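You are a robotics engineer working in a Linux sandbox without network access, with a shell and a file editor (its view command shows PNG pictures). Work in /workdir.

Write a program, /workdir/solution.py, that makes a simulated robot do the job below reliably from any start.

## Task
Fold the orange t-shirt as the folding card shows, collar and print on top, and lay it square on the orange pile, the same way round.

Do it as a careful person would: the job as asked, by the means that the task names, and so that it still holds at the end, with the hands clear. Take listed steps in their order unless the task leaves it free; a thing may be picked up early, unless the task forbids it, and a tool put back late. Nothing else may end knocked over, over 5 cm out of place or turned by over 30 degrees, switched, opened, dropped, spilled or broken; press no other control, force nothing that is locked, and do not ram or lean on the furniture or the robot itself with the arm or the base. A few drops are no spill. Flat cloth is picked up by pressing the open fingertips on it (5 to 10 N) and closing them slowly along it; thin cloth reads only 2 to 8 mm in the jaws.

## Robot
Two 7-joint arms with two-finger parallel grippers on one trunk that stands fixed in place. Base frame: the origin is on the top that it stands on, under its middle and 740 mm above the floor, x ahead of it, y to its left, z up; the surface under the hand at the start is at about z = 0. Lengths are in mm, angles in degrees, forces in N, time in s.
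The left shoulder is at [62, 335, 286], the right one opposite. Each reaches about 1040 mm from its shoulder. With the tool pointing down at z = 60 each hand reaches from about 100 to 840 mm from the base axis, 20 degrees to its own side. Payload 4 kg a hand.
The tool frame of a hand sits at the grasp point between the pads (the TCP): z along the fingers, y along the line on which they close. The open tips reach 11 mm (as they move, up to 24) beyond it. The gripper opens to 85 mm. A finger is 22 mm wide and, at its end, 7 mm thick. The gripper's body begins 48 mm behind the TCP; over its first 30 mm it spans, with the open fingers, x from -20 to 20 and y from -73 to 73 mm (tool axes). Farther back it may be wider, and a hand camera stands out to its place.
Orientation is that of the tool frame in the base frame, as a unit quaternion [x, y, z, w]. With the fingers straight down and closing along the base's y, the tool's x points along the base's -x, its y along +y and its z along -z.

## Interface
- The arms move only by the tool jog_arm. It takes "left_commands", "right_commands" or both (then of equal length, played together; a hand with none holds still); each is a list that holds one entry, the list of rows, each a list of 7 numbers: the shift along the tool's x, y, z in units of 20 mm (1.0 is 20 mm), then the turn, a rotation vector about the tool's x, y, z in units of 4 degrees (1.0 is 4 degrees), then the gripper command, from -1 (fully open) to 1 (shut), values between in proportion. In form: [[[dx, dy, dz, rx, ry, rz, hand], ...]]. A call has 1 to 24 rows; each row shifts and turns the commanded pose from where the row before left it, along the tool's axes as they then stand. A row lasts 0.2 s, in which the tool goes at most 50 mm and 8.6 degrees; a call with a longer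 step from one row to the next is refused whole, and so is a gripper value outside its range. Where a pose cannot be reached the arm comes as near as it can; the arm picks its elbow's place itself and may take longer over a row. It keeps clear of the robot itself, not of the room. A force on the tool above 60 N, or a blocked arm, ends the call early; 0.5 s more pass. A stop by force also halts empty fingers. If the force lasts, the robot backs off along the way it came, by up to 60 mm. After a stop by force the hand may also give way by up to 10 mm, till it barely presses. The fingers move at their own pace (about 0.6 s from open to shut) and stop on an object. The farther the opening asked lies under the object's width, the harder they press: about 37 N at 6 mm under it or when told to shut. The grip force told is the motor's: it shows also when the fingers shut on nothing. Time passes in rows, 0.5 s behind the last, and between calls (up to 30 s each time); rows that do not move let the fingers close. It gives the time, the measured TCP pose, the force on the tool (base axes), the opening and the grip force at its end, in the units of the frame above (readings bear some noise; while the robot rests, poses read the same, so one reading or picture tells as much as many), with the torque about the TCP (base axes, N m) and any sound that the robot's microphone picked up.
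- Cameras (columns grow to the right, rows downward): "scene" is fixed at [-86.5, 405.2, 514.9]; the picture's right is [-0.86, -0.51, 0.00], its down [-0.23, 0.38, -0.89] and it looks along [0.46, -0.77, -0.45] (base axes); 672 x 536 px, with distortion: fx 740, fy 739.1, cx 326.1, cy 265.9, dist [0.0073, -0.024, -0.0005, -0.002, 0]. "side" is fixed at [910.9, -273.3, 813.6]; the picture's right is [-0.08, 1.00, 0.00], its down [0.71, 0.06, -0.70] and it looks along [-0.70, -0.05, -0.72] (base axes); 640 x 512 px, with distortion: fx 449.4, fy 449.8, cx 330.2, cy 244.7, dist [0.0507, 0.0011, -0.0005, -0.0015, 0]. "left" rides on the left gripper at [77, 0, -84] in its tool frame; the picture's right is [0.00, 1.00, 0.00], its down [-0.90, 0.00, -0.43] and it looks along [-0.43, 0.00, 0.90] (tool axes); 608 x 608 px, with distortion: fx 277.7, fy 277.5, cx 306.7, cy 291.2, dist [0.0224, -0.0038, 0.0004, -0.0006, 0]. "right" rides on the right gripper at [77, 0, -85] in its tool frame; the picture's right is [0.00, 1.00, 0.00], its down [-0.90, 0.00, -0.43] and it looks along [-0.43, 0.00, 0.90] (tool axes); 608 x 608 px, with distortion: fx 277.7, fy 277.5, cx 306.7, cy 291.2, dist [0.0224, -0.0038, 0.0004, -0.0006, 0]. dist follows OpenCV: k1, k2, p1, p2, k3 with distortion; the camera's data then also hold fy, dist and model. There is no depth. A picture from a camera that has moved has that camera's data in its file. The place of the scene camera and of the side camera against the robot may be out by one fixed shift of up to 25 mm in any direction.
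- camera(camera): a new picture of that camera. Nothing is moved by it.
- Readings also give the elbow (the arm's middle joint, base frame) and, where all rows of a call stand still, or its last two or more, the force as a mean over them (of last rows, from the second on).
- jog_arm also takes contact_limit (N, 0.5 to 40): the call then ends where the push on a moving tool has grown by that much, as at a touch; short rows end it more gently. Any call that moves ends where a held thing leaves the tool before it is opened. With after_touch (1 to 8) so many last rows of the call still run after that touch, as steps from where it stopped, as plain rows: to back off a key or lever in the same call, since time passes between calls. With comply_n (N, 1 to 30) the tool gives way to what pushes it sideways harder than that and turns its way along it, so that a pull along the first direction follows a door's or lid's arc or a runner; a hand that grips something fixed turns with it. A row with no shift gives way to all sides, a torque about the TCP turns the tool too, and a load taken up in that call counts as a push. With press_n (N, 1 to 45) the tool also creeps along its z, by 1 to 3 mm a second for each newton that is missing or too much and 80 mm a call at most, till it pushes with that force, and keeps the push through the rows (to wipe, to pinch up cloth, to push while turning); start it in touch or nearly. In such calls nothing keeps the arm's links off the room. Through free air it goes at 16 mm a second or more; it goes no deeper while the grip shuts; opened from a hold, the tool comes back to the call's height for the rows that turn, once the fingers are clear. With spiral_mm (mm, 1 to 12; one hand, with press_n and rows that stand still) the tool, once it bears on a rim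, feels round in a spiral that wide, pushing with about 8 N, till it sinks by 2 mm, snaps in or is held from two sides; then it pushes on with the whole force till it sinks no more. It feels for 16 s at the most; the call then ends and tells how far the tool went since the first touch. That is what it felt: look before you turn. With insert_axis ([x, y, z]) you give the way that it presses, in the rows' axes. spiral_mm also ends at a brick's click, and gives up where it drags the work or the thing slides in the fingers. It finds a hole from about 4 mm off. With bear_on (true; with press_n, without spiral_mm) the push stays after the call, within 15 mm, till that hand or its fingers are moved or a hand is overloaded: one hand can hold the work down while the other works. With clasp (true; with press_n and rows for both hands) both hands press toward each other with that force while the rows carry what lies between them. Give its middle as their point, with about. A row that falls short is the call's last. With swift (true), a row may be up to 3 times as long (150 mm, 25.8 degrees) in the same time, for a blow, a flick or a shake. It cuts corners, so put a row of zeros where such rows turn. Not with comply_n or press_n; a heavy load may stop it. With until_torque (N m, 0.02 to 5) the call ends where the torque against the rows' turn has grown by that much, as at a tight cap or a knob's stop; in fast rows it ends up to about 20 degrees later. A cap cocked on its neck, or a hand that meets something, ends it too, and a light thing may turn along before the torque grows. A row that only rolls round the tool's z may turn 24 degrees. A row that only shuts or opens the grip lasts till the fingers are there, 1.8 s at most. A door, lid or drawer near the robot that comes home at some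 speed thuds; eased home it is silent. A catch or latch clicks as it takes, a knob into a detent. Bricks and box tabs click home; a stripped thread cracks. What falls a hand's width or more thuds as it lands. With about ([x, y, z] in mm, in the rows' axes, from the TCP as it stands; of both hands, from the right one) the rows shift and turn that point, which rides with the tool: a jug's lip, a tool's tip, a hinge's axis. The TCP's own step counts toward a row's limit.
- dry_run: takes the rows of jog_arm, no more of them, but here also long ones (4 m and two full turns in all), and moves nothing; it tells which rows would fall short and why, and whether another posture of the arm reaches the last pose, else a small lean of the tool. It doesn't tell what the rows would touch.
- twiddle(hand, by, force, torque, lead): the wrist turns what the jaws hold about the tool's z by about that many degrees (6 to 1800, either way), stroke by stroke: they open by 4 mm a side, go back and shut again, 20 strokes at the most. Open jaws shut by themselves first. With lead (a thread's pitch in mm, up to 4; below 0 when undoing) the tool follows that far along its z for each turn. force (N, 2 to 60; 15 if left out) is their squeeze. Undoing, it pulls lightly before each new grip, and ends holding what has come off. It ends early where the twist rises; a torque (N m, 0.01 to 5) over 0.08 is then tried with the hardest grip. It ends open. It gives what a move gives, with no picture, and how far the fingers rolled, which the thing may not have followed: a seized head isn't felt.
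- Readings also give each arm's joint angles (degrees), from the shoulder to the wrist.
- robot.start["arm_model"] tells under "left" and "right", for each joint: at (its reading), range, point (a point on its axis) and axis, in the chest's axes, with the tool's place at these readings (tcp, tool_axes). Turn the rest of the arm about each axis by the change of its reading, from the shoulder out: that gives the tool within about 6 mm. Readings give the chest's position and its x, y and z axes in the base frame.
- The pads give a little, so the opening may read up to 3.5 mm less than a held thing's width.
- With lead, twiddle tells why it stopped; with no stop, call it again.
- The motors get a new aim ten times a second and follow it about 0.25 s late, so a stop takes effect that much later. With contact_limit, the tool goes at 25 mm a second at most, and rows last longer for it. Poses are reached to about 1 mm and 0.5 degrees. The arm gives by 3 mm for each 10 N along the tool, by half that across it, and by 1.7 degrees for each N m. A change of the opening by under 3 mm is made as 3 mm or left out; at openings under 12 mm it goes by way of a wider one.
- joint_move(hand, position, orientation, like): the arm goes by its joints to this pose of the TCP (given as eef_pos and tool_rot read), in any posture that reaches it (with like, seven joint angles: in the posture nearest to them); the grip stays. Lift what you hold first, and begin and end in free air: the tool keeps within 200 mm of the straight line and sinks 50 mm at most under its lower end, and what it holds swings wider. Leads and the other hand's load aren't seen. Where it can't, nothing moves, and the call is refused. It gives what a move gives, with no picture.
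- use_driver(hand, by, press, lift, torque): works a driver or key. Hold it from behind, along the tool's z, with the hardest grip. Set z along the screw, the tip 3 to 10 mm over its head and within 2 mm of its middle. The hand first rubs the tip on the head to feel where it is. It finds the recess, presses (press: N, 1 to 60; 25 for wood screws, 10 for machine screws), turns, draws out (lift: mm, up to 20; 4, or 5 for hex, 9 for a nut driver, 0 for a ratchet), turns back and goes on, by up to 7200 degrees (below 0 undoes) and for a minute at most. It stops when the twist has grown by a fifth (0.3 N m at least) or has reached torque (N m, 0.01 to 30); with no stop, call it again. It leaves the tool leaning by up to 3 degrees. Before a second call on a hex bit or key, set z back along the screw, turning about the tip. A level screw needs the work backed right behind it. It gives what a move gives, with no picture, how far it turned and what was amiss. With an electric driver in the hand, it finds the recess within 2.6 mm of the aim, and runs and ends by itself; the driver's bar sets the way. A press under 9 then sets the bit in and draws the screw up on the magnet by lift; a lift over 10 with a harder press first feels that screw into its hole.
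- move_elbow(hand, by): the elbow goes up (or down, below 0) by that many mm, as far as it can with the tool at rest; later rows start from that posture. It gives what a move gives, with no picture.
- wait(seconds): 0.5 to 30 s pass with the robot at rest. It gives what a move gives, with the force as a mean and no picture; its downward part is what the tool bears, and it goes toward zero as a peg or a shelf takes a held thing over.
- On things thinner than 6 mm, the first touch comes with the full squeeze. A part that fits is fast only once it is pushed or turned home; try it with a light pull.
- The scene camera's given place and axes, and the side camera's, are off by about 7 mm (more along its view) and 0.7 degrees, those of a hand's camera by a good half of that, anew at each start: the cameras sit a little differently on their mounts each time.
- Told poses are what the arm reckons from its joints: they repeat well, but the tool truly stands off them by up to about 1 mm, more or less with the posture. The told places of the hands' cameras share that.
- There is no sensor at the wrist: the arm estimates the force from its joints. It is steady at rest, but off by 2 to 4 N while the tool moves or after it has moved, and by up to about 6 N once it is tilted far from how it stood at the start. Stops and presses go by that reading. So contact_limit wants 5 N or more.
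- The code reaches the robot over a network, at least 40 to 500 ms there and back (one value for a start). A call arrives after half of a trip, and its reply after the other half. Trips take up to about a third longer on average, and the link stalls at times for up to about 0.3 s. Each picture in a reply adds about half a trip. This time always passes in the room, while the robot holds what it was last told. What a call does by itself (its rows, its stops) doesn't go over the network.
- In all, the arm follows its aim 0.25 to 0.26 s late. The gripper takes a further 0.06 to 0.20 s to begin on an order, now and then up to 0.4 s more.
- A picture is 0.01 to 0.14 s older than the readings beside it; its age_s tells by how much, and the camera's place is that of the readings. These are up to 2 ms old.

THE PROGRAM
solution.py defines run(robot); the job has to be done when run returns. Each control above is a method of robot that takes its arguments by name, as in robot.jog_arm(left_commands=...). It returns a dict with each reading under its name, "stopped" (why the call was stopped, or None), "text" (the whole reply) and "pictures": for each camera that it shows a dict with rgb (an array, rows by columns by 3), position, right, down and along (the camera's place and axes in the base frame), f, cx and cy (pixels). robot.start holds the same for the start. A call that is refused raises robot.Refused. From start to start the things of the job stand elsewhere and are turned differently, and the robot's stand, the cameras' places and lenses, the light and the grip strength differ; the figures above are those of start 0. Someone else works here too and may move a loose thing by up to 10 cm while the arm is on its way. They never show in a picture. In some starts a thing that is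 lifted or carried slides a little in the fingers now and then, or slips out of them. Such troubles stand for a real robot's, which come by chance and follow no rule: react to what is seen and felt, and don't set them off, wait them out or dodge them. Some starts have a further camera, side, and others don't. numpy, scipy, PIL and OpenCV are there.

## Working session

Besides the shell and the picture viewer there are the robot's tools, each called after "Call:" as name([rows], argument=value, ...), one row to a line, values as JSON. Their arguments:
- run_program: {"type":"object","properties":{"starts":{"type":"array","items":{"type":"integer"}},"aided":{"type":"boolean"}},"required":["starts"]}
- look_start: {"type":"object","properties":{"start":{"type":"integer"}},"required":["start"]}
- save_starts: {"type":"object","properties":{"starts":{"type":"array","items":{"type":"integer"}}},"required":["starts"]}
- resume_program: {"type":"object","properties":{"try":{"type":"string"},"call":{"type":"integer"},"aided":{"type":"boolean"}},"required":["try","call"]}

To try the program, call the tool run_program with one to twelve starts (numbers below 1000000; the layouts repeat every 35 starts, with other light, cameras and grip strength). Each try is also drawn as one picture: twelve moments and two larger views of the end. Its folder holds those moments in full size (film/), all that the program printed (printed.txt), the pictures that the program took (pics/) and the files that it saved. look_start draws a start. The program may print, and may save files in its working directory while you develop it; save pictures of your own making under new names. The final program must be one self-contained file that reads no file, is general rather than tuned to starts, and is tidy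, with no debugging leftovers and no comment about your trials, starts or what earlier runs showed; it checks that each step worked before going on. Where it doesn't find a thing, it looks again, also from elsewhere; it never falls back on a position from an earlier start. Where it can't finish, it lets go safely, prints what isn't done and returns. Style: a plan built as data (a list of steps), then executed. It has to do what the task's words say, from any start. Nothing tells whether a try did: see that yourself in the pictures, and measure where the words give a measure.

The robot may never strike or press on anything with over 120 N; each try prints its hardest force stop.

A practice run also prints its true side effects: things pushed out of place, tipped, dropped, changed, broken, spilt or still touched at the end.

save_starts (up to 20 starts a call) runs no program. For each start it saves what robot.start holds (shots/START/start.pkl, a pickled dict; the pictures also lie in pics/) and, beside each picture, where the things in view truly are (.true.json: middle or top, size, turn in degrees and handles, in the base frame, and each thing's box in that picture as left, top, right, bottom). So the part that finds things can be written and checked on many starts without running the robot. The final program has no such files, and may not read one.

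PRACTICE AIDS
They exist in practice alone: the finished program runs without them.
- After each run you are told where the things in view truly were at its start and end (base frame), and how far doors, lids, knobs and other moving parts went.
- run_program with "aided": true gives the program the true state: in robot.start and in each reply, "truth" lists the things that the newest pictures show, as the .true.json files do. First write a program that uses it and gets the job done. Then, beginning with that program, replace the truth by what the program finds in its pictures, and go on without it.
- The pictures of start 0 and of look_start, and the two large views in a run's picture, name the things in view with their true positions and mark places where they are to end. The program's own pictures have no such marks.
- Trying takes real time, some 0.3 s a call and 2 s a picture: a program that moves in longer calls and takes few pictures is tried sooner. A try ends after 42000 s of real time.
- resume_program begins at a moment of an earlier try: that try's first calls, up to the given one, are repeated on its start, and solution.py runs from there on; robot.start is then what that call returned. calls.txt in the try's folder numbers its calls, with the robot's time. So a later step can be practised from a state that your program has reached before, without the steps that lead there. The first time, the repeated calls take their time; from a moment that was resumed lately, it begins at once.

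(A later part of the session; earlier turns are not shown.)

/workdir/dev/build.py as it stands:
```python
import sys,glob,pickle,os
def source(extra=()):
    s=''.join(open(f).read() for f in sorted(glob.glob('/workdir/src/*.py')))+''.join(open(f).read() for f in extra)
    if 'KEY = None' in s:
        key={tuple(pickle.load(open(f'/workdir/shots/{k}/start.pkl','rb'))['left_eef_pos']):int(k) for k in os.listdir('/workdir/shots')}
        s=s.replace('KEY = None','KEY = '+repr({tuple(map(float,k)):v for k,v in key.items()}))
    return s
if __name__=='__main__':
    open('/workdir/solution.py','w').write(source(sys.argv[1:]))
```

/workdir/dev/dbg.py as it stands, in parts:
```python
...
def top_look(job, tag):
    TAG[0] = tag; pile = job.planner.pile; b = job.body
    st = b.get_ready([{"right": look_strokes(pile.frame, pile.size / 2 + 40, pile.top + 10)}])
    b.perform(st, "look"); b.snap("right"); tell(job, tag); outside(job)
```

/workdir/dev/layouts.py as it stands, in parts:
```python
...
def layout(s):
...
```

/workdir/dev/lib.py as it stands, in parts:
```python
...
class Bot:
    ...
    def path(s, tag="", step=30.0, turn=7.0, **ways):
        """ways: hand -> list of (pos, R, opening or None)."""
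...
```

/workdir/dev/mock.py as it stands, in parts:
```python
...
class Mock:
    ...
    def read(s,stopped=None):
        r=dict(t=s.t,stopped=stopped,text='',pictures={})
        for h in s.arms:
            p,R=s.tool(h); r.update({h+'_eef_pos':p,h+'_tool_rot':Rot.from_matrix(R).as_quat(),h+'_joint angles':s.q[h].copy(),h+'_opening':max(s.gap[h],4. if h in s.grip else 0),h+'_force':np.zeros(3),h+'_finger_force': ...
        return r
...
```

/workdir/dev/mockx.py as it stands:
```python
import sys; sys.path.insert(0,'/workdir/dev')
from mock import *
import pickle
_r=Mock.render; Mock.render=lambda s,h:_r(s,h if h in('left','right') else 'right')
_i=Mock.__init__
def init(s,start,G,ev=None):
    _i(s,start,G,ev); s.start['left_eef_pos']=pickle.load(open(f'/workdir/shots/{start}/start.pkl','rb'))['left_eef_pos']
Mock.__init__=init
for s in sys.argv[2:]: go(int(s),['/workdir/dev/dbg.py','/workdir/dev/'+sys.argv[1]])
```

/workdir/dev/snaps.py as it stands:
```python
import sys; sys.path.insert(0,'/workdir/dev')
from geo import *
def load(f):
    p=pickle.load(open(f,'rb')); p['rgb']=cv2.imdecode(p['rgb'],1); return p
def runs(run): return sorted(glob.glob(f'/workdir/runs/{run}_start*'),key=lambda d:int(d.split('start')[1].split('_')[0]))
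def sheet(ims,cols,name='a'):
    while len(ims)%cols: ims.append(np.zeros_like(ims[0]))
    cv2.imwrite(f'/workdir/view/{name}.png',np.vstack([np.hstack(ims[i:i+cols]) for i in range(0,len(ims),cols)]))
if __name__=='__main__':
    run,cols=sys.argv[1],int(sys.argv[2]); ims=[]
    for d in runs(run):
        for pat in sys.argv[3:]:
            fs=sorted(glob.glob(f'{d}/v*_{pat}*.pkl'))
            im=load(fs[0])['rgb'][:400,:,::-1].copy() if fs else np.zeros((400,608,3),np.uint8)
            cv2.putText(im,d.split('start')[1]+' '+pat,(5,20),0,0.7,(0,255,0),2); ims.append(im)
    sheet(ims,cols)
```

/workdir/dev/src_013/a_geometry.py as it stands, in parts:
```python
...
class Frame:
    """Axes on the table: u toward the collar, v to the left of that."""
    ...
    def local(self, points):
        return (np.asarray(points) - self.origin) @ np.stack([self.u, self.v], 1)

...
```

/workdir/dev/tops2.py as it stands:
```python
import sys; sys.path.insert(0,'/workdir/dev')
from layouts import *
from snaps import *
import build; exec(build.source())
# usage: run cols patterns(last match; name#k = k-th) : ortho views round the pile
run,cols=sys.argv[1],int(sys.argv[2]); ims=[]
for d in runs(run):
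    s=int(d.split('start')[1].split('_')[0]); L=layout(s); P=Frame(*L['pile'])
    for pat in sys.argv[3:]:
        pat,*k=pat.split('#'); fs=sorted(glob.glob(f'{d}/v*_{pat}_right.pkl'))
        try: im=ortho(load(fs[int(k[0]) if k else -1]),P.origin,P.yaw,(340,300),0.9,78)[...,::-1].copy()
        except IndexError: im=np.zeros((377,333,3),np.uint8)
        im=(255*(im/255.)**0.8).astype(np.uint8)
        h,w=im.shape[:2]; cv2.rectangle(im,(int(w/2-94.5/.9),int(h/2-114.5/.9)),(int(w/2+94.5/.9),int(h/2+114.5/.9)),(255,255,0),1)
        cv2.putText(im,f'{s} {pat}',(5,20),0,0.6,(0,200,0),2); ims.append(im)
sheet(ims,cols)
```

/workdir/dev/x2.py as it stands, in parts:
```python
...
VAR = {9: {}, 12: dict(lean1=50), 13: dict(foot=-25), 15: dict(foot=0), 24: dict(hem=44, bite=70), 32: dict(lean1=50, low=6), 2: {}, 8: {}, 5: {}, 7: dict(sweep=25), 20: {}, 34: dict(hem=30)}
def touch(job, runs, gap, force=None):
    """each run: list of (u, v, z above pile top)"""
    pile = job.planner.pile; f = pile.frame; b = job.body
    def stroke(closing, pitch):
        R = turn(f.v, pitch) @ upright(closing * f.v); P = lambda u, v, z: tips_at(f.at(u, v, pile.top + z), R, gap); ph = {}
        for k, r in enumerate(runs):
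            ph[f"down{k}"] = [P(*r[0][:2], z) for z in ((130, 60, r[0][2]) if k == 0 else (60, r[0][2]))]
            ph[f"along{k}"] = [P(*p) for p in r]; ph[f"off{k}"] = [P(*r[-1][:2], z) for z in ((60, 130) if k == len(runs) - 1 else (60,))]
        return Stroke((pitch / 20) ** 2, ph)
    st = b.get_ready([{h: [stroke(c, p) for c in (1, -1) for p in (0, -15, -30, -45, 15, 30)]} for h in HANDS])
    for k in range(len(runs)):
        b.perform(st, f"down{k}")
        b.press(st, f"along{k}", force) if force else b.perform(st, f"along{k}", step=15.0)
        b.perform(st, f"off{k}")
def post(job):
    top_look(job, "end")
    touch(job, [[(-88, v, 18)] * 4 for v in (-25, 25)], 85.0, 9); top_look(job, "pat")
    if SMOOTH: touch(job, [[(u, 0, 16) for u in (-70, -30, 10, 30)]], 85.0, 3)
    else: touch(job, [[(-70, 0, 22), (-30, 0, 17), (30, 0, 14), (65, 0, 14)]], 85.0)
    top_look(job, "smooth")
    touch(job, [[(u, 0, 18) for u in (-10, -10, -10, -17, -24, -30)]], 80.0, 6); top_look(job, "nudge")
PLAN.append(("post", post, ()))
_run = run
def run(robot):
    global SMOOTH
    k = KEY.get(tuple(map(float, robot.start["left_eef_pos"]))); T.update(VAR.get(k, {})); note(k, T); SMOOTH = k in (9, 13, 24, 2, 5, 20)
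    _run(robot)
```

View /workdir/view/a.png

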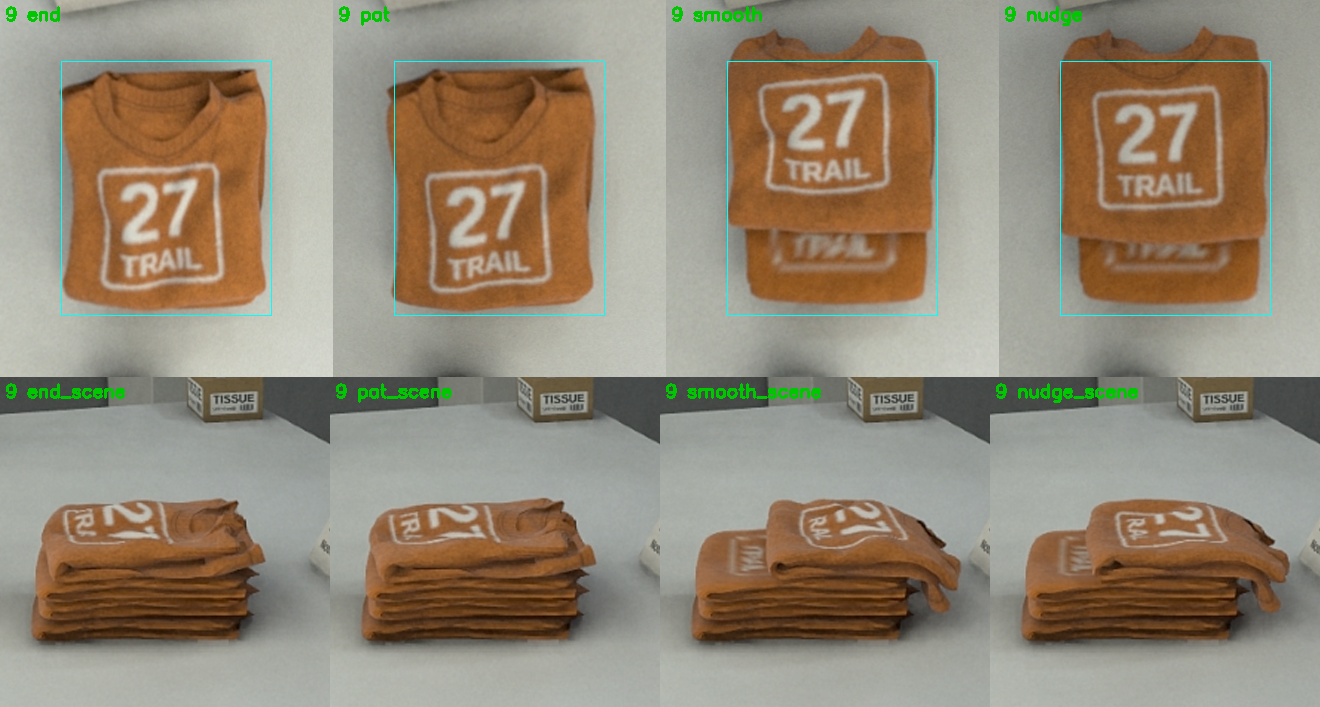

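```bash
cd /workdir; python3 - <<'X'
s=open('dev/x2.py').read()
i=s.index('VAR ='); j=s.index('def touch')
s=s[:i]+'''VAR = {12: dict(lean1=-10, low=6), 13: dict(lean1=10, foot=-25), 15: dict(lean1=10, low=5), 24: dict(lean1=10, hem=46, bite=70), 32: dict(lean1=10, low=5, gap=50, sweep=25), 2: dict(lean1=10), 8: dict(lean1=10, hem=44),
       5: dict(lean1=10, hem=28, bite=54), 7: dict(lean1=10, low=5, gap=75, sweep=12), 20: dict(lean1=10), 34: dict(lean1=10, hem=44, bite=64)}
'''+s[j:]
i=s.index('def post'); j=s.index('PLAN.append')
s=s[:i]+'''def post(job):
    top_look(job, "end"); u0 = 55 if SMOOTH else 20
    touch(job, [[(u0 + u, 0, 18) for u in (0, 0, 0, 5, 10, 15)]], 85.0, 5); top_look(job, "smooth")
    touch(job, [[(-85, v, 18)] * 4 for v in (-22, 22)], 85.0, 9); top_look(job, "pat")
'''+s[j:]
s=s.replace("(9, 13, 24, 2, 5, 20)","(13, 24, 32, 2, 5, 20)")
open('dev/x2.py','w').write(s)
X
cd /tmp/w; export OMP_NUM_THREADS=1; python3 /workdir/dev/mockx.py x2.py 32 & (cd /tmp/w2; python3 /workdir/dev/mockx.py x2.py 7); wait; cd /workdir; python3 dev/build.py dev/dbg.py dev/x2.py
```

```text
The shirt lies folded on its pile.
32 fold2; fold2; fold2; slide r 28 -170; laid [-19.  -2.]; slide r 15 0; slide r 0 0; slide r 0 0 {'arms': (8, 'joint'), 'card': (4321, 'jog'), 'mast': (24, 'jog'), 'slack': (4, 'jog')} t 175 cloth 42 moves 38 pics 31 cpu 36
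The shirt lies folded on its pile.
7 fold2; fold2; fold2; slide r 60 129; laid [-7. -5.]; slide r 15 -0; slide r 0 -0; slide r 0 -0 {'arms': (2, 'jog'), 'card': (30, 'joint'), 'mast': (14, 'jog'), 'slack': (9, 'joint')} t 200 cloth 43 moves 43 pics 31 cpu 38
```

Call:
run_program(starts=[12,13,15,24,32,2,8,5,7,20,34], aided=true)

```text
start 12: the program ran to its end; ended at 291 s after 114 calls; force stops 0; side effects: none; picture: runs/016_start12/film.png
truly, at the start (base frame, mm): orange t-shirt middle [390.0, 6.0, 2.0], its own corners (two of the hem, then the upper outer ends) [[169.0, -174.0, 2.0], [149.0, 158.0, 2.0], [488.0, 265.0, 3.0], [520.0, -238.0, 3.0]], the middle of its top edge [593.0, 19.0, 2.0], 100% lying open; folded orange t-shirt middle [292.0, -399.0, 52.0], turned -82.0 degrees; folded orange t-shirt middle [299.0, -388.0, 31.0], turned -81.0 degrees; folded orange t-shirt middle [294.0, -395.0, 10.0], turned -83.0 degrees; folding card middle [633.0, -591.0, 133.0], turned -96.0 degrees
truly, at the end (base frame, mm): orange t-shirt middle [316.0, -393.0, 74.0], its own corners (two of the hem, then the upper outer ends) [[415.0, -340.0, 73.0], [415.0, -412.0, 71.0], [326.0, -341.0, 71.0], [342.0, -433.0, 77.0]], the middle of its top edge [414.0, -368.0, 72.0], 27% lying open; folded orange t-shirt middle [315.0, -394.0, 52.0], turned -83.0 degrees; folded orange t-shirt middle [321.0, -383.0, 31.0], turned -81.0 degrees; folded orange t-shirt middle [317.0, -391.0, 10.0], turned -84.0 degrees
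The shirt lies folded on its pile.

start 13: the program ran to its end; ended at 311 s after 119 calls; force stops 0; side effects: none; picture: runs/016_start13/film.png
truly, at the start (base frame, mm): orange t-shirt middle [352.0, 76.0, 2.0], its own corners (two of the hem, then the upper outer ends) [[156.0, -131.0, 2.0], [93.0, 195.0, 2.0], [417.0, 346.0, 3.0], [513.0, -150.0, 3.0]], the middle of its top edge [551.0, 115.0, 2.0], 100% lying open; folded orange t-shirt middle [272.0, -337.0, 52.0], turned -105.0 degrees; folded orange t-shirt middle [277.0, -339.0, 31.0], turned -104.0 degrees; folded orange t-shirt middle [270.0, -342.0, 10.0], turned -106.0 degrees; tissue carton middle [680.0, 520.0, 40.0], turned -95.0 degrees; folding card middle [608.0, -440.0, 133.0], turned -85.0 degrees
truly, at the end (base frame, mm): orange t-shirt middle [259.0, -331.0, 73.0], its own corners (two of the hem, then the upper outer ends) [[367.0, -323.0, 72.0], [342.0, -385.0, 78.0], [287.0, -289.0, 75.0], [264.0, -385.0, 76.0]], the middle of its top edge [359.0, -363.0, 70.0], 27% lying open; folded orange t-shirt middle [272.0, -337.0, 52.0], turned -105.0 degrees; folded orange t-shirt middle [277.0, -339.0, 31.0], turned -104.0 degrees; folded orange t-shirt middle [270.0, -342.0, 10.0], turned -106.0 degrees
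The shirt lies folded on its pile.

start 15: the program ran to its end; ended at 305 s after 118 calls; force stops 0; side effects: none; picture: runs/016_start15/film.png
truly, at the start (base frame, mm): orange t-shirt middle [380.0, 92.0, 2.0], its own corners (two of the hem, then the upper outer ends) [[130.0, -44.0, 2.0], [171.0, 286.0, 2.0], [525.0, 328.0, 3.0], [463.0, -172.0, 3.0]], the middle of its top edge [581.0, 67.0, 2.0], 100% lying open; folded orange t-shirt middle [267.0, -327.0, 52.0], turned -95.0 degrees; folded orange t-shirt middle [273.0, -325.0, 31.0], turned -94.0 degrees; folded orange t-shirt middle [266.0, -333.0, 10.0], turned -96.0 degrees; tissue carton middle [680.0, 520.0, 40.0], turned -95.0 degrees; folding card middle [620.0, -456.0, 133.0], turned -85.0 degrees
truly, at the end (base frame, mm): orange t-shirt middle [250.0, -332.0, 73.0], its own corners (two of the hem, then the upper outer ends) [[357.0, -287.0, 78.0], [353.0, -369.0, 73.0], [275.0, -291.0, 78.0], [258.0, -389.0, 76.0]], the middle of its top edge [353.0, -347.0, 69.0], 27% lying open; folded orange t-shirt middle [267.0, -327.0, 52.0], turned -95.0 degrees; folded orange t-shirt middle [273.0, -325.0, 31.0], turned -94.0 degrees; folded orange t-shirt middle [266.0, -333.0, 10.0], turned -96.0 degrees
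The shirt lies folded on its pile.

start 24: the program ran to its end; ended at 274 s after 112 calls; force stops 0; side effects: none; picture: runs/016_start24/film.png
truly, at the start (base frame, mm): orange t-shirt middle [428.0, 83.0, 2.0], its own corners (two of the hem, then the upper outer ends) [[192.0, -78.0, 2.0], [201.0, 255.0, 2.0], [548.0, 332.0, 3.0], [536.0, -173.0, 3.0]], the middle of its top edge [631.0, 78.0, 2.0], 100% lying open; folded orange t-shirt middle [301.0, -358.0, 52.0], turned -101.0 degrees; folded orange t-shirt middle [307.0, -361.0, 31.0], turned -100.0 degrees; tissue carton middle [680.0, 520.0, 40.0], turned -95.0 degrees; folded orange t-shirt middle [300.0, -365.0, 10.0], turned -102.0 degrees
truly, at the end (base frame, mm): orange t-shirt middle [294.0, -361.0, 72.0], its own corners (two of the hem, then the upper outer ends) [[390.0, -336.0, 73.0], [384.0, -408.0, 72.0], [326.0, -323.0, 72.0], [314.0, -415.0, 77.0]], the middle of its top edge [406.0, -372.0, 66.0], 28% lying open; folded orange t-shirt middle [301.0, -358.0, 52.0], turned -101.0 degrees; folded orange t-shirt middle [307.0, -361.0, 31.0], turned -100.0 degrees; folded orange t-shirt middle [300.0, -365.0, 10.0], turned -102.0 degrees
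The shirt lies folded on its pile.

start 32: the program ran to its end; ended at 274 s after 113 calls; force stops 0; side effects: none; picture: runs/016_start32/film.png
truly, at the start (base frame, mm): orange t-shirt middle [417.0, -22.0, 2.0], its own corners (two of the hem, then the upper outer ends) [[183.0, -185.0, 2.0], [189.0, 148.0, 2.0], [536.0, 228.0, 3.0], [528.0, -276.0, 3.0]], the middle of its top edge [620.0, -26.0, 2.0], 100% lying open; folded orange t-shirt middle [302.0, -382.0, 52.0], turned -93.0 degrees; folded orange t-shirt middle [307.0, -379.0, 31.0], turned -92.0 degrees; folded orange t-shirt middle [301.0, -387.0, 10.0], turned -95.0 degrees
truly, at the end (base frame, mm): orange t-shirt middle [308.0, -381.0, 74.0], its own corners (two of the hem, then the upper outer ends) [[411.0, -364.0, 79.0], [408.0, -427.0, 86.0], [333.0, -332.0, 72.0], [324.0, -429.0, 80.0]], the middle of its top edge [408.0, -388.0, 79.0], 26% lying open; folded orange t-shirt middle [302.0, -382.0, 52.0], turned -93.0 degrees; folded orange t-shirt middle [307.0, -379.0, 31.0], turned -92.0 degrees; folded orange t-shirt middle [301.0, -387.0, 10.0], turned -95.0 degrees; folding card middle [606.0, -564.0, 133.0], turned -91.0 degrees
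The shirt lies folded on its pile.

start 2: the program ran to its end; ended at 303 s after 118 calls; force stops 0; side effects: none; picture: runs/016_start2/film.png
truly, at the start (base frame, mm): orange t-shirt middle [364.0, -50.0, 2.0], its own corners (two of the hem, then the upper outer ends) [[112.0, -183.0, 2.0], [157.0, 146.0, 2.0], [512.0, 184.0, 3.0], [444.0, -316.0, 3.0]], the middle of its top edge [565.0, -77.0, 2.0], 100% lying open; tissue carton middle [630.0, 370.0, 40.0], turned -95.0 degrees; folding card middle [554.0, -590.0, 133.0], turned -93.0 degrees; folded orange t-shirt middle [160.0, -528.0, 52.0], turned -97.0 degrees; folded orange t-shirt middle [166.0, -529.0, 31.0], turned -96.0 degrees
truly, at the end (base frame, mm): orange t-shirt middle [130.0, -569.0, 79.0], its own corners (two of the hem, then the upper outer ends) [[204.0, -569.0, 64.0], [251.0, -574.0, 94.0], [151.0, -518.0, 118.0], [145.0, -577.0, 86.0]], the middle of its top edge [147.0, -626.0, 93.0], 21% lying open; folded orange t-shirt middle [160.0, -528.0, 52.0], turned -97.0 degrees; folded orange t-shirt middle [166.0, -529.0, 31.0], turned -96.0 degrees; folded orange t-shirt middle [160.0, -536.0, 10.0], turned -99.0 degrees
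The shirt lies folded on its pile.

start 8: the program ran to its end; ended at 300 s after 115 calls; force stops 0; side effects: none; picture: runs/016_start8/film.png
truly, at the start (base frame, mm): orange t-shirt middle [380.0, -46.0, 2.0], its own corners (two of the hem, then the upper outer ends) [[119.0, -162.0, 2.0], [187.0, 164.0, 2.0], [544.0, 177.0, 3.0], [441.0, -317.0, 3.0]], the middle of its top edge [579.0, -87.0, 2.0], 100% lying open; folded orange t-shirt middle [188.0, -517.0, 52.0], turned -97.0 degrees; folding card middle [577.0, -629.0, 133.0], turned -87.0 degrees; folded orange t-shirt middle [193.0, -517.0, 31.0], turned -96.0 degrees; folded orange t-shirt middle [187.0, -524.0, 10.0], turned -98.0 degrees
truly, at the end (base frame, mm): orange t-shirt middle [183.0, -520.0, 74.0], its own corners (two of the hem, then the upper outer ends) [[288.0, -501.0, 82.0], [273.0, -566.0, 76.0], [219.0, -485.0, 81.0], [196.0, -566.0, 76.0]], the middle of its top edge [270.0, -537.0, 69.0], 26% lying open; folded orange t-shirt middle [188.0, -517.0, 52.0], turned -97.0 degrees; folded orange t-shirt middle [193.0, -517.0, 31.0], turned -96.0 degrees; folded orange t-shirt middle [187.0, -524.0, 10.0], turned -98.0 degrees
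The shirt lies folded on its pile.

start 5: the program ran to its end; ended at 311 s after 123 calls; force stops 0; side effects: none; picture: runs/016_start5/film.png
truly, at the start (base frame, mm): orange t-shirt middle [267.0, -74.0, 2.0], its own corners (two of the hem, then the upper outer ends) [[259.0, -359.0, 2.0], [-6.0, -158.0, 2.0], [136.0, 170.0, 3.0], [537.0, -136.0, 3.0]], the middle of its top edge [390.0, 87.0, 2.0], 100% lying open; folded orange t-shirt middle [409.0, -448.0, 52.0], turned -26.0 degrees; folded orange t-shirt middle [409.0, -442.0, 31.0], turned -25.0 degrees; folded orange t-shirt middle [411.0, -448.0, 10.0], turned -27.0 degrees; folding card middle [798.0, -305.0, 133.0], turned -43.0 degrees
truly, at the end (base frame, mm): orange t-shirt middle [406.0, -452.0, 75.0], its own corners (two of the hem, then the upper outer ends) [[427.0, -344.0, 82.0], [486.0, -376.0, 74.0], [370.0, -415.0, 84.0], [459.0, -458.0, 77.0]], the middle of its top edge [452.0, -368.0, 71.0], 26% lying open; folded orange t-shirt middle [410.0, -448.0, 52.0], turned -26.0 degrees; tissue carton middle [184.0, 424.0, 40.0], turned -50.0 degrees; folded orange t-shirt middle [409.0, -441.0, 31.0], turned -25.0 degrees; folded orange t-shirt middle [411.0, -448.0, 10.0], turned -27.0 degrees
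The shirt lies folded on its pile.

start 7: the program ran to its end; ended at 310 s after 123 calls; force stops 0; side effects: none; picture: runs/016_start7/film.png
truly, at the start (base frame, mm): orange t-shirt middle [294.0, 18.0, 2.0], its own corners (two of the hem, then the upper outer ends) [[328.0, -266.0, 2.0], [36.0, -105.0, 2.0], [128.0, 240.0, 3.0], [570.0, -3.0, 3.0]], the middle of its top edge [391.0, 195.0, 2.0], 100% lying open; folded orange t-shirt middle [532.0, -405.0, 52.0], turned -41.0 degrees; folded orange t-shirt middle [531.0, -393.0, 31.0], turned -40.0 degrees; folded orange t-shirt middle [533.0, -402.0, 10.0], turned -42.0 degrees; folding card middle [819.0, -191.0, 133.0], turned -43.0 degrees
truly, at the end (base frame, mm): orange t-shirt middle [538.0, -404.0, 74.0], its own corners (two of the hem, then the upper outer ends) [[579.0, -305.0, 74.0], [627.0, -359.0, 83.0], [516.0, -356.0, 73.0], [581.0, -416.0, 76.0]], the middle of its top edge [602.0, -331.0, 68.0], 27% lying open; folded orange t-shirt middle [532.0, -404.0, 52.0], turned -41.0 degrees; tissue carton middle [184.0, 495.0, 40.0], turned -50.0 degrees; folded orange t-shirt middle [531.0, -393.0, 31.0], turned -40.0 degrees; folded orange t-shirt middle [533.0, -402.0, 10.0], turned -42.0 degrees; folding card middle [819.0, -191.0, 133.0], turned -43.0 degrees
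The shirt lies folded on its pile.

start 20: the program ran to its end; ended at 321 s after 130 calls; force stops 0; side effects: none; picture: runs/016_start20/film.png
truly, at the start (base frame, mm): orange t-shirt middle [328.0, -106.0, 2.0], its own corners (two of the hem, then the upper outer ends) [[206.0, -364.0, 2.0], [45.0, -73.0, 2.0], [306.0, 171.0, 3.0], [551.0, -271.0, 3.0]], the middle of its top edge [505.0, -7.0, 2.0], 100% lying open; folded orange t-shirt middle [519.0, -477.0, 52.0], turned -25.0 degrees; folded orange t-shirt middle [518.0, -470.0, 31.0], turned -24.0 degrees; folded orange t-shirt middle [520.0, -476.0, 10.0], turned -27.0 degrees; tissue carton middle [254.0, 424.0, 40.0], turned -50.0 degrees
truly, at the end (base frame, mm): orange t-shirt middle [525.0, -464.0, 76.0], its own corners (two of the hem, then the upper outer ends) [[536.0, -360.0, 77.0], [606.0, -393.0, 72.0], [490.0, -428.0, 81.0], [574.0, -476.0, 76.0]], the middle of its top edge [574.0, -383.0, 69.0], 25% lying open; tissue carton middle [254.0, 424.0, 40.0], turned -50.0 degrees; folded orange t-shirt middle [519.0, -477.0, 52.0], turned -25.0 degrees; folded orange t-shirt middle [518.0, -470.0, 31.0], turned -24.0 degrees; folded orange t-shirt middle [520.0, -476.0, 10.0], turned -27.0 degrees
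The shirt lies folded on its pile.

start 34: the program ran to its end; ended at 302 s after 128 calls; force stops 0; side effects: none; picture: runs/016_start34/film.png
truly, at the start (base frame, mm): orange t-shirt middle [290.0, -67.0, 2.0], its own corners (two of the hem, then the upper outer ends) [[246.0, -349.0, 2.0], [9.0, -115.0, 2.0], [191.0, 191.0, 3.0], [550.0, -163.0, 3.0]], the middle of its top edge [433.0, 77.0, 2.0], 100% lying open; folded orange t-shirt middle [533.0, -460.0, 52.0], turned -23.0 degrees; folded orange t-shirt middle [533.0, -455.0, 31.0], turned -22.0 degrees; folded orange t-shirt middle [536.0, -461.0, 10.0], turned -24.0 degrees; folding card middle [831.0, -224.0, 133.0], turned -40.0 degrees
truly, at the end (base frame, mm): orange t-shirt middle [527.0, -466.0, 74.0], its own corners (two of the hem, then the upper outer ends) [[527.0, -356.0, 72.0], [589.0, -398.0, 70.0], [499.0, -415.0, 75.0], [578.0, -466.0, 76.0]], the middle of its top edge [570.0, -379.0, 68.0], 27% lying open; folded orange t-shirt middle [533.0, -460.0, 52.0], turned -23.0 degrees; tissue carton middle [184.0, 495.0, 40.0], turned -50.0 degrees; folded orange t-shirt middle [533.0, -455.0, 31.0], turned -22.0 degrees; folded orange t-shirt middle [536.0, -461.0, 10.0], turned -24.0 degrees; folding card middle [831.0, -224.0, 133.0], turned -40.0 degrees
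The shirt lies folded on its pile.
```

```bash
cd /workdir; export OMP_NUM_THREADS=1; python3 dev/res.py 016 end smooth pat; python3 dev/tops2.py 016 6 end pat; python3 -c "
import cv2
a=cv2.imread('view/a.png'); cv2.imwrite('view/a.png',cv2.resize(a,None,fx=.8,fy=.8,interpolation=cv2.INTER_AREA))"
```

```text
2 pk [232,201] top 39.0 ['1,36,60,10', '1,0,15,10'] contra 0.0 0.003 0.002 STOP stopped in row 2 (left hand): the held  STOP stopped in row 1 (left hand): the held 
    end top 120 mid [-21,-43] 83 corn [[-50,-129],[-124,21],[107,-83],[39,17]] hem [49,83] neck [16,-91]
    smooth top 120 mid [-20,-43] 82 corn [[-49,-129],[-125,21],[116,-84],[40,18]] hem [49,98] neck [14,-93]
    pat top 119 mid [-25,-44] 79 corn [[-99,-107],[-131,19],[116,-83],[40,17]] hem [49,96] neck [-1,-99]
5 pk [229,191] top 34.0 ['1,24,45,10', '1,0,0,10'] contra 0.0 0.016 0.003
    end top 103 mid [-8,1] 77 corn [[-107,-83],[-79,100],[92,-91],[104,82]] hem [95,91] neck [84,-6]
    smooth top 102 mid [-4,0] 76 corn [[-104,-84],[-74,100],[101,-90],[110,79]] hem [102,99] neck [93,-5]
    pat top 100 mid [-5,1] 75 corn [[-107,-83],[-76,99],[101,-90],[108,82]] hem [101,98] neck [91,-4]
7 pk [233,195] top 34.0 ['1,24,45,10', '1,0,0,10'] contra 0.01 0.023 0.012
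    end top 112 mid [2,-4] 75 corn [[-89,-99],[-89,91],[106,-89],[102,82]] hem [96,94] neck [94,-3]
    smooth top 104 mid [5,-3] 75 corn [[-88,-98],[-84,90],[109,-90],[105,86]] hem [106,97] neck [102,-5]
    pat top 104 mid [5,-4] 74 corn [[-92,-98],[-87,88],[109,-90],[105,86]] hem [106,97] neck [102,-4]
8 pk [236,193] top 31.0 ['1,36,60,10', '1,0,15,10'] contra 0.0 0.000 0.007
    end top 103 mid [-6,-4] 76 corn [[-104,-89],[-77,95],[94,-91],[103,74]] hem [93,80] neck [74,-15]
    smooth top 102 mid [-3,-3] 75 corn [[-101,-89],[-75,95],[97,-94],[105,76]] hem [97,90] neck [83,-10]
    pat top 101 mid [-5,-4] 74 corn [[-107,-89],[-86,95],[94,-96],[105,77]] hem [97,90] neck [84,-10]
12 pk [231,195] top 35.0 ['-1,12,30,-10', '1,-15,15,-10'] contra 0.0 0.016 0.008
    end top 96 mid [23,3] 74 corn [[-64,-96],[-75,94],[134,-84],[132,96]] hem [129,119] neck [124,14]
    smooth top 94 mid [25,3] 74 corn [[-64,-96],[-70,94],[133,-85],[133,96]] hem [130,120] neck [125,14]
    pat top 94 mid [25,3] 74 corn [[-64,-96],[-71,94],[133,-85],[133,96]] hem [130,120] neck [125,14]
13 pk [233,192] top 32.0 ['-1,0,0,-10', '1,0,45,10'] contra 0.0 0.017 0.055
    end top 100 mid [-13,4] 74 corn [[-108,-89],[-104,101],[87,-93],[94,94]] hem [89,80] neck [91,-5]
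    smooth top 100 mid [-13,3] 74 corn [[-108,-89],[-104,101],[87,-93],[94,94]] hem [89,80] neck [92,-4]
    pat top 91 mid [-14,2] 73 corn [[-111,-88],[-104,101],[87,-93],[94,94]] hem [88,80] neck [91,-3]
15 pk [232,197] top 36.0 ['-1,12,0,10', '1,0,30,10'] contra 0.003 0.001 0.029 STOP stopped in row 3 (right hand): the held STOP stopped in row 3 (right hand): the held
    end top 100 mid [-17,-7] 74 corn [[-102,-101],[-107,84],[90,-91],[88,100]] hem [84,86] neck [84,-16]
    smooth top 95 mid [-16,-6] 74 corn [[-101,-100],[-107,85],[91,-91],[88,100]] hem [86,89] neck [90,-15]
    pat top 93 mid [-16,-6] 73 corn [[-102,-100],[-107,85],[91,-91],[88,100]] hem [86,89] neck [87,-12]
20 pk [228,195] top 35.0 ['1,24,60,30', '1,0,0,10'] contra 0.01 0.013 0.023 STOP stopped in row 3 (right hand): the held
    end top 112 mid [13,0] 77 corn [[-87,-80],[-43,104],[120,-90],[116,92]] hem [112,112] neck [102,-9]
    smooth top 110 mid [16,0] 77 corn [[-86,-81],[-39,102],[121,-89],[117,93]] hem [113,114] neck [110,-8]
    pat top 110 mid [14,0] 76 corn [[-89,-79],[-40,103],[121,-89],[116,93]] hem [113,113] neck [108,-10]
24 pk [237,193] top 30.0 ['-1,12,0,-10', '1,0,15,10'] contra 0.0 0.012 0.005 STOP stopped in row 3 (right hand): the held
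    end top 92 mid [-6,-5] 73 corn [[-95,-103],[-111,83],[102,-85],[82,97]] hem [83,93] neck [103,3]
    smooth top 93 mid [-5,-5] 73 corn [[-93,-104],[-108,83],[104,-89],[83,98]] hem [83,93] neck [107,3]
    pat top 92 mid [-6,-4] 72 corn [[-95,-103],[-111,83],[102,-84],[82,98]] hem [83,91] neck [106,6]
32 pk [228,187] top 36.0 ['-1,12,15,-10', '1,0,15,10'] contra 0.002 0.022 0.017
    end top 108 mid [2,2] 75 corn [[-87,-91],[-89,96],[102,-84],[106,80]] hem [100,99] neck [98,1]
    smooth top 103 mid [8,1] 75 corn [[-81,-91],[-85,97],[108,-82],[115,84]] hem [109,109] neck [109,0]
    pat top 102 mid [6,1] 74 corn [[-85,-92],[-88,97],[108,-82],[115,84]] hem [108,108] neck [106,0]
34 pk [233,192] top 33.0 ['1,24,60,30', '1,0,0,10'] contra 0.0 0.033 0.018
    end top 101 mid [-11,3] 75 corn [[-109,-86],[-98,100],[88,-83],[80,101]] hem [88,77] neck [85,-2]
    smooth top 99 mid [-7,4] 74 corn [[-106,-86],[-96,100],[91,-84],[88,100]] hem [93,79] neck [89,-2]
    pat top 97 mid [-8,3] 74 corn [[-108,-85],[-100,99],[91,-84],[88,100]] hem [93,79] neck [89,-2]
```

View /workdir/view/a.png

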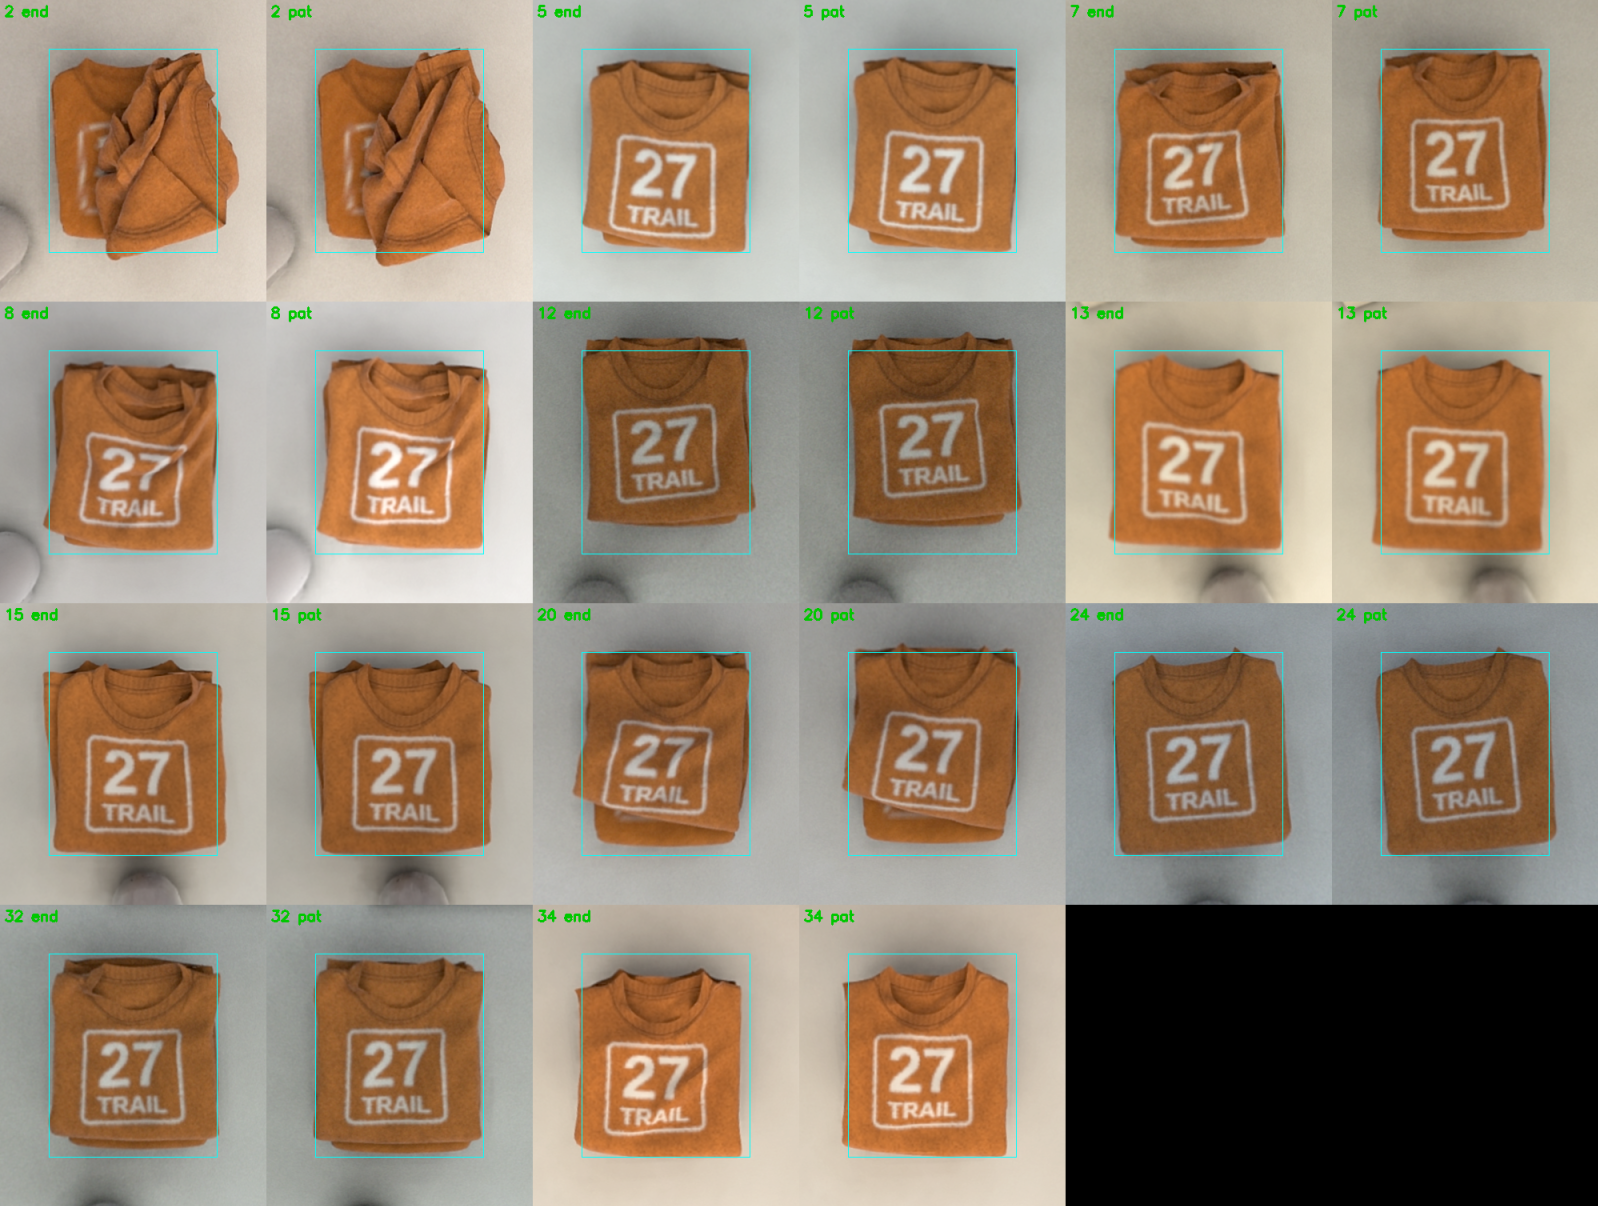

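```bash
cd /workdir; export OMP_NUM_THREADS=1; for s in 2 12 15 20 24; do echo "## $s"; grep -B1 -A1 "STOP" runs/016_start$s/log.txt | grep -v snap | sed -E 's/ j\[[^]]*\]//g; s/\([0-9]+s\)//' | cut -c1-330; done; echo; grep -E "jog.*(turn_onto|carry|take_hold)" runs/016_start12/log.txt | tail -7 | sed -E 's/ j\[[^]]*\]//g' | cut -c1-220; python3 - <<'E'
import sys; sys.path.insert(0,'dev')
from snaps import *
for f in sorted(glob.glob('runs/016_start12/v*.pkl')):
    p=pickle.load(open(f,'rb')); t=p['truth']; t=t['things'] if isinstance(t,dict) else t
    c=[x['centre'] for x in t or [] if x['name'].startswith('folded') and x['centre'][2]>45]
    if c and int(f.split('/v')[1][:3])>60: print(f.split('/')[-1],c,np.round(p['pile'][0]))
E
```

```text
## 2
  CONTRA 0.002 pile
[87] jog play<finish_phase<turn_onto_pile  t=250.9 STOP stopped in row 2 (left hand): the held thing left the tool; the commanded pose is now the measured one left hand out of reach, approached as far as the arm can: row 1 (row 1: the arm would meet the other arm; short by 43.0 mm and 4.0 degrees) | l [ 144.9 -378.6  295.6] F[ 2
[88] jog play<finish_phase<turn_onto_pile  t=251.9 STOP stopped in row 1 (left hand): the held thing left the tool; the commanded pose is now the measured one | l [ 140.7 -402.4  268.1] F[ 2.1 -4.  -4.1] o0.0 g21.0 | r [  81.  -581.3  259.7] F[-0.1 -0.1  0.2] o7.6 g25.3 
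[89] jog play<finish_phase<turn_onto_pile  t=254.6  | l [ 207.4 -446.3  102. ] F[ 1.4 -2.7 -3.2] o0.0 g22.1 | r [ 194.7 -610.   101.9] F[-2.9 -0.6  4.1] o8.0 g25.7 
## 12
## 15
[50] jog play<press<slide  t=138.0  | r [498.7  58.1  17.4] F[-3.1 -1.4  6.9] o81.6 g3.1 
[51] jog play<perform<slide  t=139.3 STOP stopped in row 3 (right hand): the held thing left the tool; the commanded pose is now the measured one | r [499.9  55.6 104.4] F[ 2.  -0.9  2.1] o80.4 g0.0 
  choose 0.2 [('left', 'pitch 0', None, 'room 64'), ('right', 'pitch 7', None, 'room 246')] 0.1s
--
[71] jog play<press<slide  t=214.8  | r [512.7  39.1  22.1] F[-0.2 -2.5  7. ] o81.6 g3.0 
[72] jog play<perform<slide  t=216.1 STOP stopped in row 3 (right hand): the held thing left the tool; the commanded pose is now the measured one | r [511.9  36.7 124.7] F[-0.5 -2.3  0.2] o80.4 g0.1 
  choose 0.2 [('left', 'pitch 0', None, 'room 64'), ('right', 'pitch 7', None, 'room 233')] 0.1s
## 20
[37] jog play<press<slide  t=103.0  | r [491.5   2.1  14.6] F[-0.9 -1.7  7.6] o81.8 g3.2 
[38] jog play<perform<slide  t=104.3 STOP stopped in row 3 (right hand): the held thing left the tool; the commanded pose is now the measured one | r [490.4  -1.   94.5] F[ 0.6 -0.7 -0.4] o80.5 g0.0 
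  choose 1.0 [('left', 'pitch 0', None, 'room 68'), ('right', 'pitch 7', None, 'room 287')] 0.1s
## 24
[64] jog play<press<slide  t=192.5  | r [520.3  45.5  21.7] F[-0.4  0.5  7.1] o81.2 g2.4 
[65] jog play<perform<slide  t=193.8 STOP stopped in row 3 (right hand): the held thing left the tool; the commanded pose is now the measured one | r [517.4  44.9 123.8] F[ 0.4 -0.2  0.4] o80.5 g0.1 
  choose 0.1 [('left', 'pitch 0', None, 'room 65'), ('right', 'pitch 7', None, 'room 188')] 0.1s

[78] jog play<perform<take_hold (12s) t=230.8  | l [396.3  52.5  19.9] F[ 2.1 -0.9  2.6] o73.9 g1.4 | r [402.3 -91.6  20.6] F[ 0.1 -1.   0.3] o74.2 g0.5 
[79] jog play<press<take_hold (132s) t=233.9  | l [426.8  52.2  30.5] F[-1.8  0.2 12.8] o7.9 g23.5 | r [432.4 -89.   29.8] F[-1.8  0.2 10.4] o8.2 g23.1 
[80] jog play<finish_phase<carry (145s) t=236.7  | l [599.6  62.1 289.7] F[ 1.1 -0.2 -1.4] o7.6 g20.6 | r [606.1 -84.3 290.8] F[ 0.2  0.5 -1.5] o7.9 g20.3 
[81] jog play<finish_phase<carry (199s) t=241.2  | l [ 251.9 -274.8  298.3] F[-1.1  0.1 -1. ] o7.3 g20.2 | r [ 264.  -423.1  298.3] F[ 0.7 -1.  -1.1] o7.9 g20.4 
[82] jog play<finish_phase<carry (64s) t=242.5  | l [ 179.3 -338.7  296.4] F[-0.2 -1.  -1.7] o7.3 g20.9 | r [ 192.8 -493.5  298.5] F[ 1.   0.3 -1.3] o7.9 g19.8 
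[85] jog play<finish_phase<turn_onto_pile (138s) t=245.7  | l [ 310.2 -316.8   98.5] F[ 1.8 -2.2  5.7] o7.6 g21.3 | r [ 335.6 -472.7   96.5] F[-1.2 -0.9  8.9] o7.9 g20.2 
[86] jog play<finish_phase<turn_onto_pile (90s) t=248.8  | l [ 359.3 -274.   201.6] F[ 1.2  0.1 -0.1] o27.7 g0.0 | r [ 395.4 -495.1  203.7] F[ 0.2 -1.  -0.2] o28.1 g0.0 
v064_swivel_right.pkl [[292.0, -399.0, 52.0]] [ 292. -399.    0.]
v071_turn_onto_pile_right.pkl [[292.0, -399.0, 52.0]] [ 292. -399.    0.]
v076_turn_onto_pile_left.pkl [[292.0, -399.0, 52.0]] [ 292. -399.    0.]
v077_turn_onto_pile_right.pkl [[292.0, -399.0, 52.0]] [ 292. -399.    0.]
v083_stillsnap_left.pkl [[292.0, -399.0, 52.0]] [ 292. -399.    0.]
v084_stillsnap_right.pkl [[292.0, -399.0, 52.0]] [ 292. -399.    0.]
v091_end_right.pkl [[315.0, -394.0, 52.0]] [ 292. -399.    0.]
v092_end_scene.pkl [[315.0, -394.0, 52.0]] [ 292. -399.    0.]
v093_end_side.pkl [[315.0, -394.0, 52.0]] [ 292. -399.    0.]
v100_smooth_right.pkl [[315.0, -394.0, 52.0]] [ 292. -399.    0.]
v101_smooth_scene.pkl [[315.0, -394.0, 52.0]] [ 292. -399.    0.]
v102_smooth_side.pkl [[315.0, -394.0, 52.0]] [ 292. -399.    0.]
v112_pat_right.pkl [[315.0, -394.0, 52.0]] [ 292. -399.    0.]
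v113_pat_scene.pkl [[315.0, -394.0, 52.0]] [ 292. -399.    0.]
v114_pat_side.pkl [[315.0, -394.0, 52.0]] [ 292. -399.    0.]
```

```bash
cd /workdir; export OMP_NUM_THREADS=1; grep -l "out of reach" runs/016_*/log.txt; grep -h -o "^\[[0-9]*\] jog [a-z_<]*\|out of reach.\{0,170\}" runs/016_start{20,5,8,34,7}/log.txt | grep -B1 "out of" | cut -c1-200;  python3 - <<'E'
import sys,re; sys.path.insert(0,'dev')
from layouts import *
import build; exec(build.source())
for s in (2,8,20,34,5,7):
    P=Frame(*layout(s)['pile']); log=open(f'runs/016_start{s}/log.txt').read().splitlines()
    print(s,[l for l in log if 'choose' in l and '(1, ' in l][-1][:150])
    for l in [l for l in log if re.search('jog.*(carry|turn_onto)',l)][2:4]:
        print('   ',[(P.local(np.array(p.split(),float)).round().tolist(),p.split()[2],F,j) for p,F,j in re.findall(r'\| [lr] \[([^]]*)\] F(\[[^]]*\]).*?j(\[[^]]*\])',l)])
E
python3 dev/ext.py 016 4 2,8,20,34 200 stillsnap_left stillsnap_right
```

```text
runs/016_start2/log.txt
2   choose 8.2 [('left', 'pitch 0', (1, 36, 60, 10), 'room 1'), ('right', 'pitch -9', (1, 0, 15, 10), 'room 68')] 0.6s
    [([-34.0, 147.0], '295.3', '[ 1.2 -7.  -4.1]', '[ 47  58 -42  52 -24  65  18]'), ([-60.0, -23.0], '300.8', '[1.9 1.3 1. ]', '[ 23 -26  61 117  28  90 -64]')]
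    [([-33.0, 146.0], '295.6', '[ 2.5 -3.2 -4.3]', '[ 46  58 -42  53 -25  64  19]'), ([-86.0, -52.0], '280.9', '[-0.7  0.   0.1]', '[-26  -6  41 118  17  75 -33]')]
8   choose 4.4 [('left', 'pitch 0', (1, 36, 60, 10), 'room 14'), ('right', 'pitch -9', (1, 0, 15, 10), 'room 68')] 0.7s
    [([-90.0, 79.0], '297.7', '[-1.6 -1.   0.9]', '[ 51  64 -44  46 -29  63  17]'), ([-116.0, -76.0], '305.', '[ 1.7  3.7 -0.1]', '[ 33 -38  64 114  37 101 -74]')]
    [([43.0, 82.0], '105.3', '[-0.5 -1.7  2.4]', '[ 57  62 -25  58  -6  34  32]'), ([46.0, -72.0], '101.2', '[-1.2  0.1  6.4]', '[  80  -48  106  123   56   68 -102]')]
20   choose 4.7 [('left', 'pitch 9', (1, 24, 60, 30), 'room 60'), ('right', 'pitch -9', (1, 0, 0, 10), 'room 68')] 0.6s
    [([-81.0, 77.0], '295.9', '[ 7.4 -2.5  0.1]', '[ 66  59  20  44 -76  37  -6]'), ([-123.0, -78.0], '301.5', '[-1.9  1.3  0.5]', '[-27  36  10  58  -6  87  11]')]
    [([50.0, 79.0], '108.8', '[ 3.5 -0.6  0.9]', '[ 70  63  32  56 -62  38  -4]'), ([43.0, -76.0], '105.9', '[-0.4  0.6  2.2]', '[ -2  47  13  75   1  61 -13]')]
34   choose 3.5 [('left', 'pitch 0', (1, 24, 60, 30), 'room 60'), ('right', 'pitch -9', (1, 0, 0, 10), 'room 68')] 0.8s
    [([-85.0, 77.0], '297.8', '[ 2.3 -2.  -0.5]', '[ 49  60 -30  46 -10  20 -36]'), ([-126.0, -74.0], '300.8', '[-3.1  2.6  1.9]', '[-43  40 -32  56  20  89  -4]')]
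    [([51.0, 83.0], '102.9', '[-0.1 -0.7  1.6]', '[ 52  60 -12  59   1  24 -40]'), ([48.0, -71.0], '101.2', '[-4.4  1.4  4.9]', '[-18  50 -24  73  31  66 -34]')]
5   choose 2.7 [('left', 'pitch 0', (1, 24, 45, 10), 'room 62'), ('right', 'pitch -9', (1, 0, 0, 10), 'room 70')] 0.8s
    [([-93.0, 74.0], '305.1', '[-0.7  1.1 -0.1]', '[ 68  50  -6  49  -9  32 -50]'), ([-125.0, -75.0], '304.3', '[ 0.4 -0.2  1.2]', '[-56  22 -30  82  10  78   2]')]
    [([46.0, 78.0], '100.8', '[ 0.5 -1.1  0.1]', '[ 75  57  10  59   4  41 -52]'), ([53.0, -73.0], '100.4', '[-1.7 -0.8  6.1]', '[-21  37 -22 100  29  52 -41]')]
7   choose 2.5 [('left', 'pitch 0', (1, 24, 45, 10), 'room 29'), ('right', 'pitch -9', (1, 0, 0, 10), 'room 66')] 0.8s
    [([-94.0, 77.0], '303.6', '[ 3.7 -4.1  1.6]', '[ 37  62 -59  44  25  47 -35]'), ([-125.0, -77.0], '304.', '[-1.9  4.5  1.2]', '[-14  27  20  72  -8  82  -6]')]
    [([39.0, 82.0], '102.5', '[ 2.  -2.6  3.5]', '[ 42  64 -38  54  42  46 -39]'), ([46.0, -75.0], '99.1', '[-2.5  0.5  6.3]', '[  4  50  19  71  -6  66 -28]')]
```

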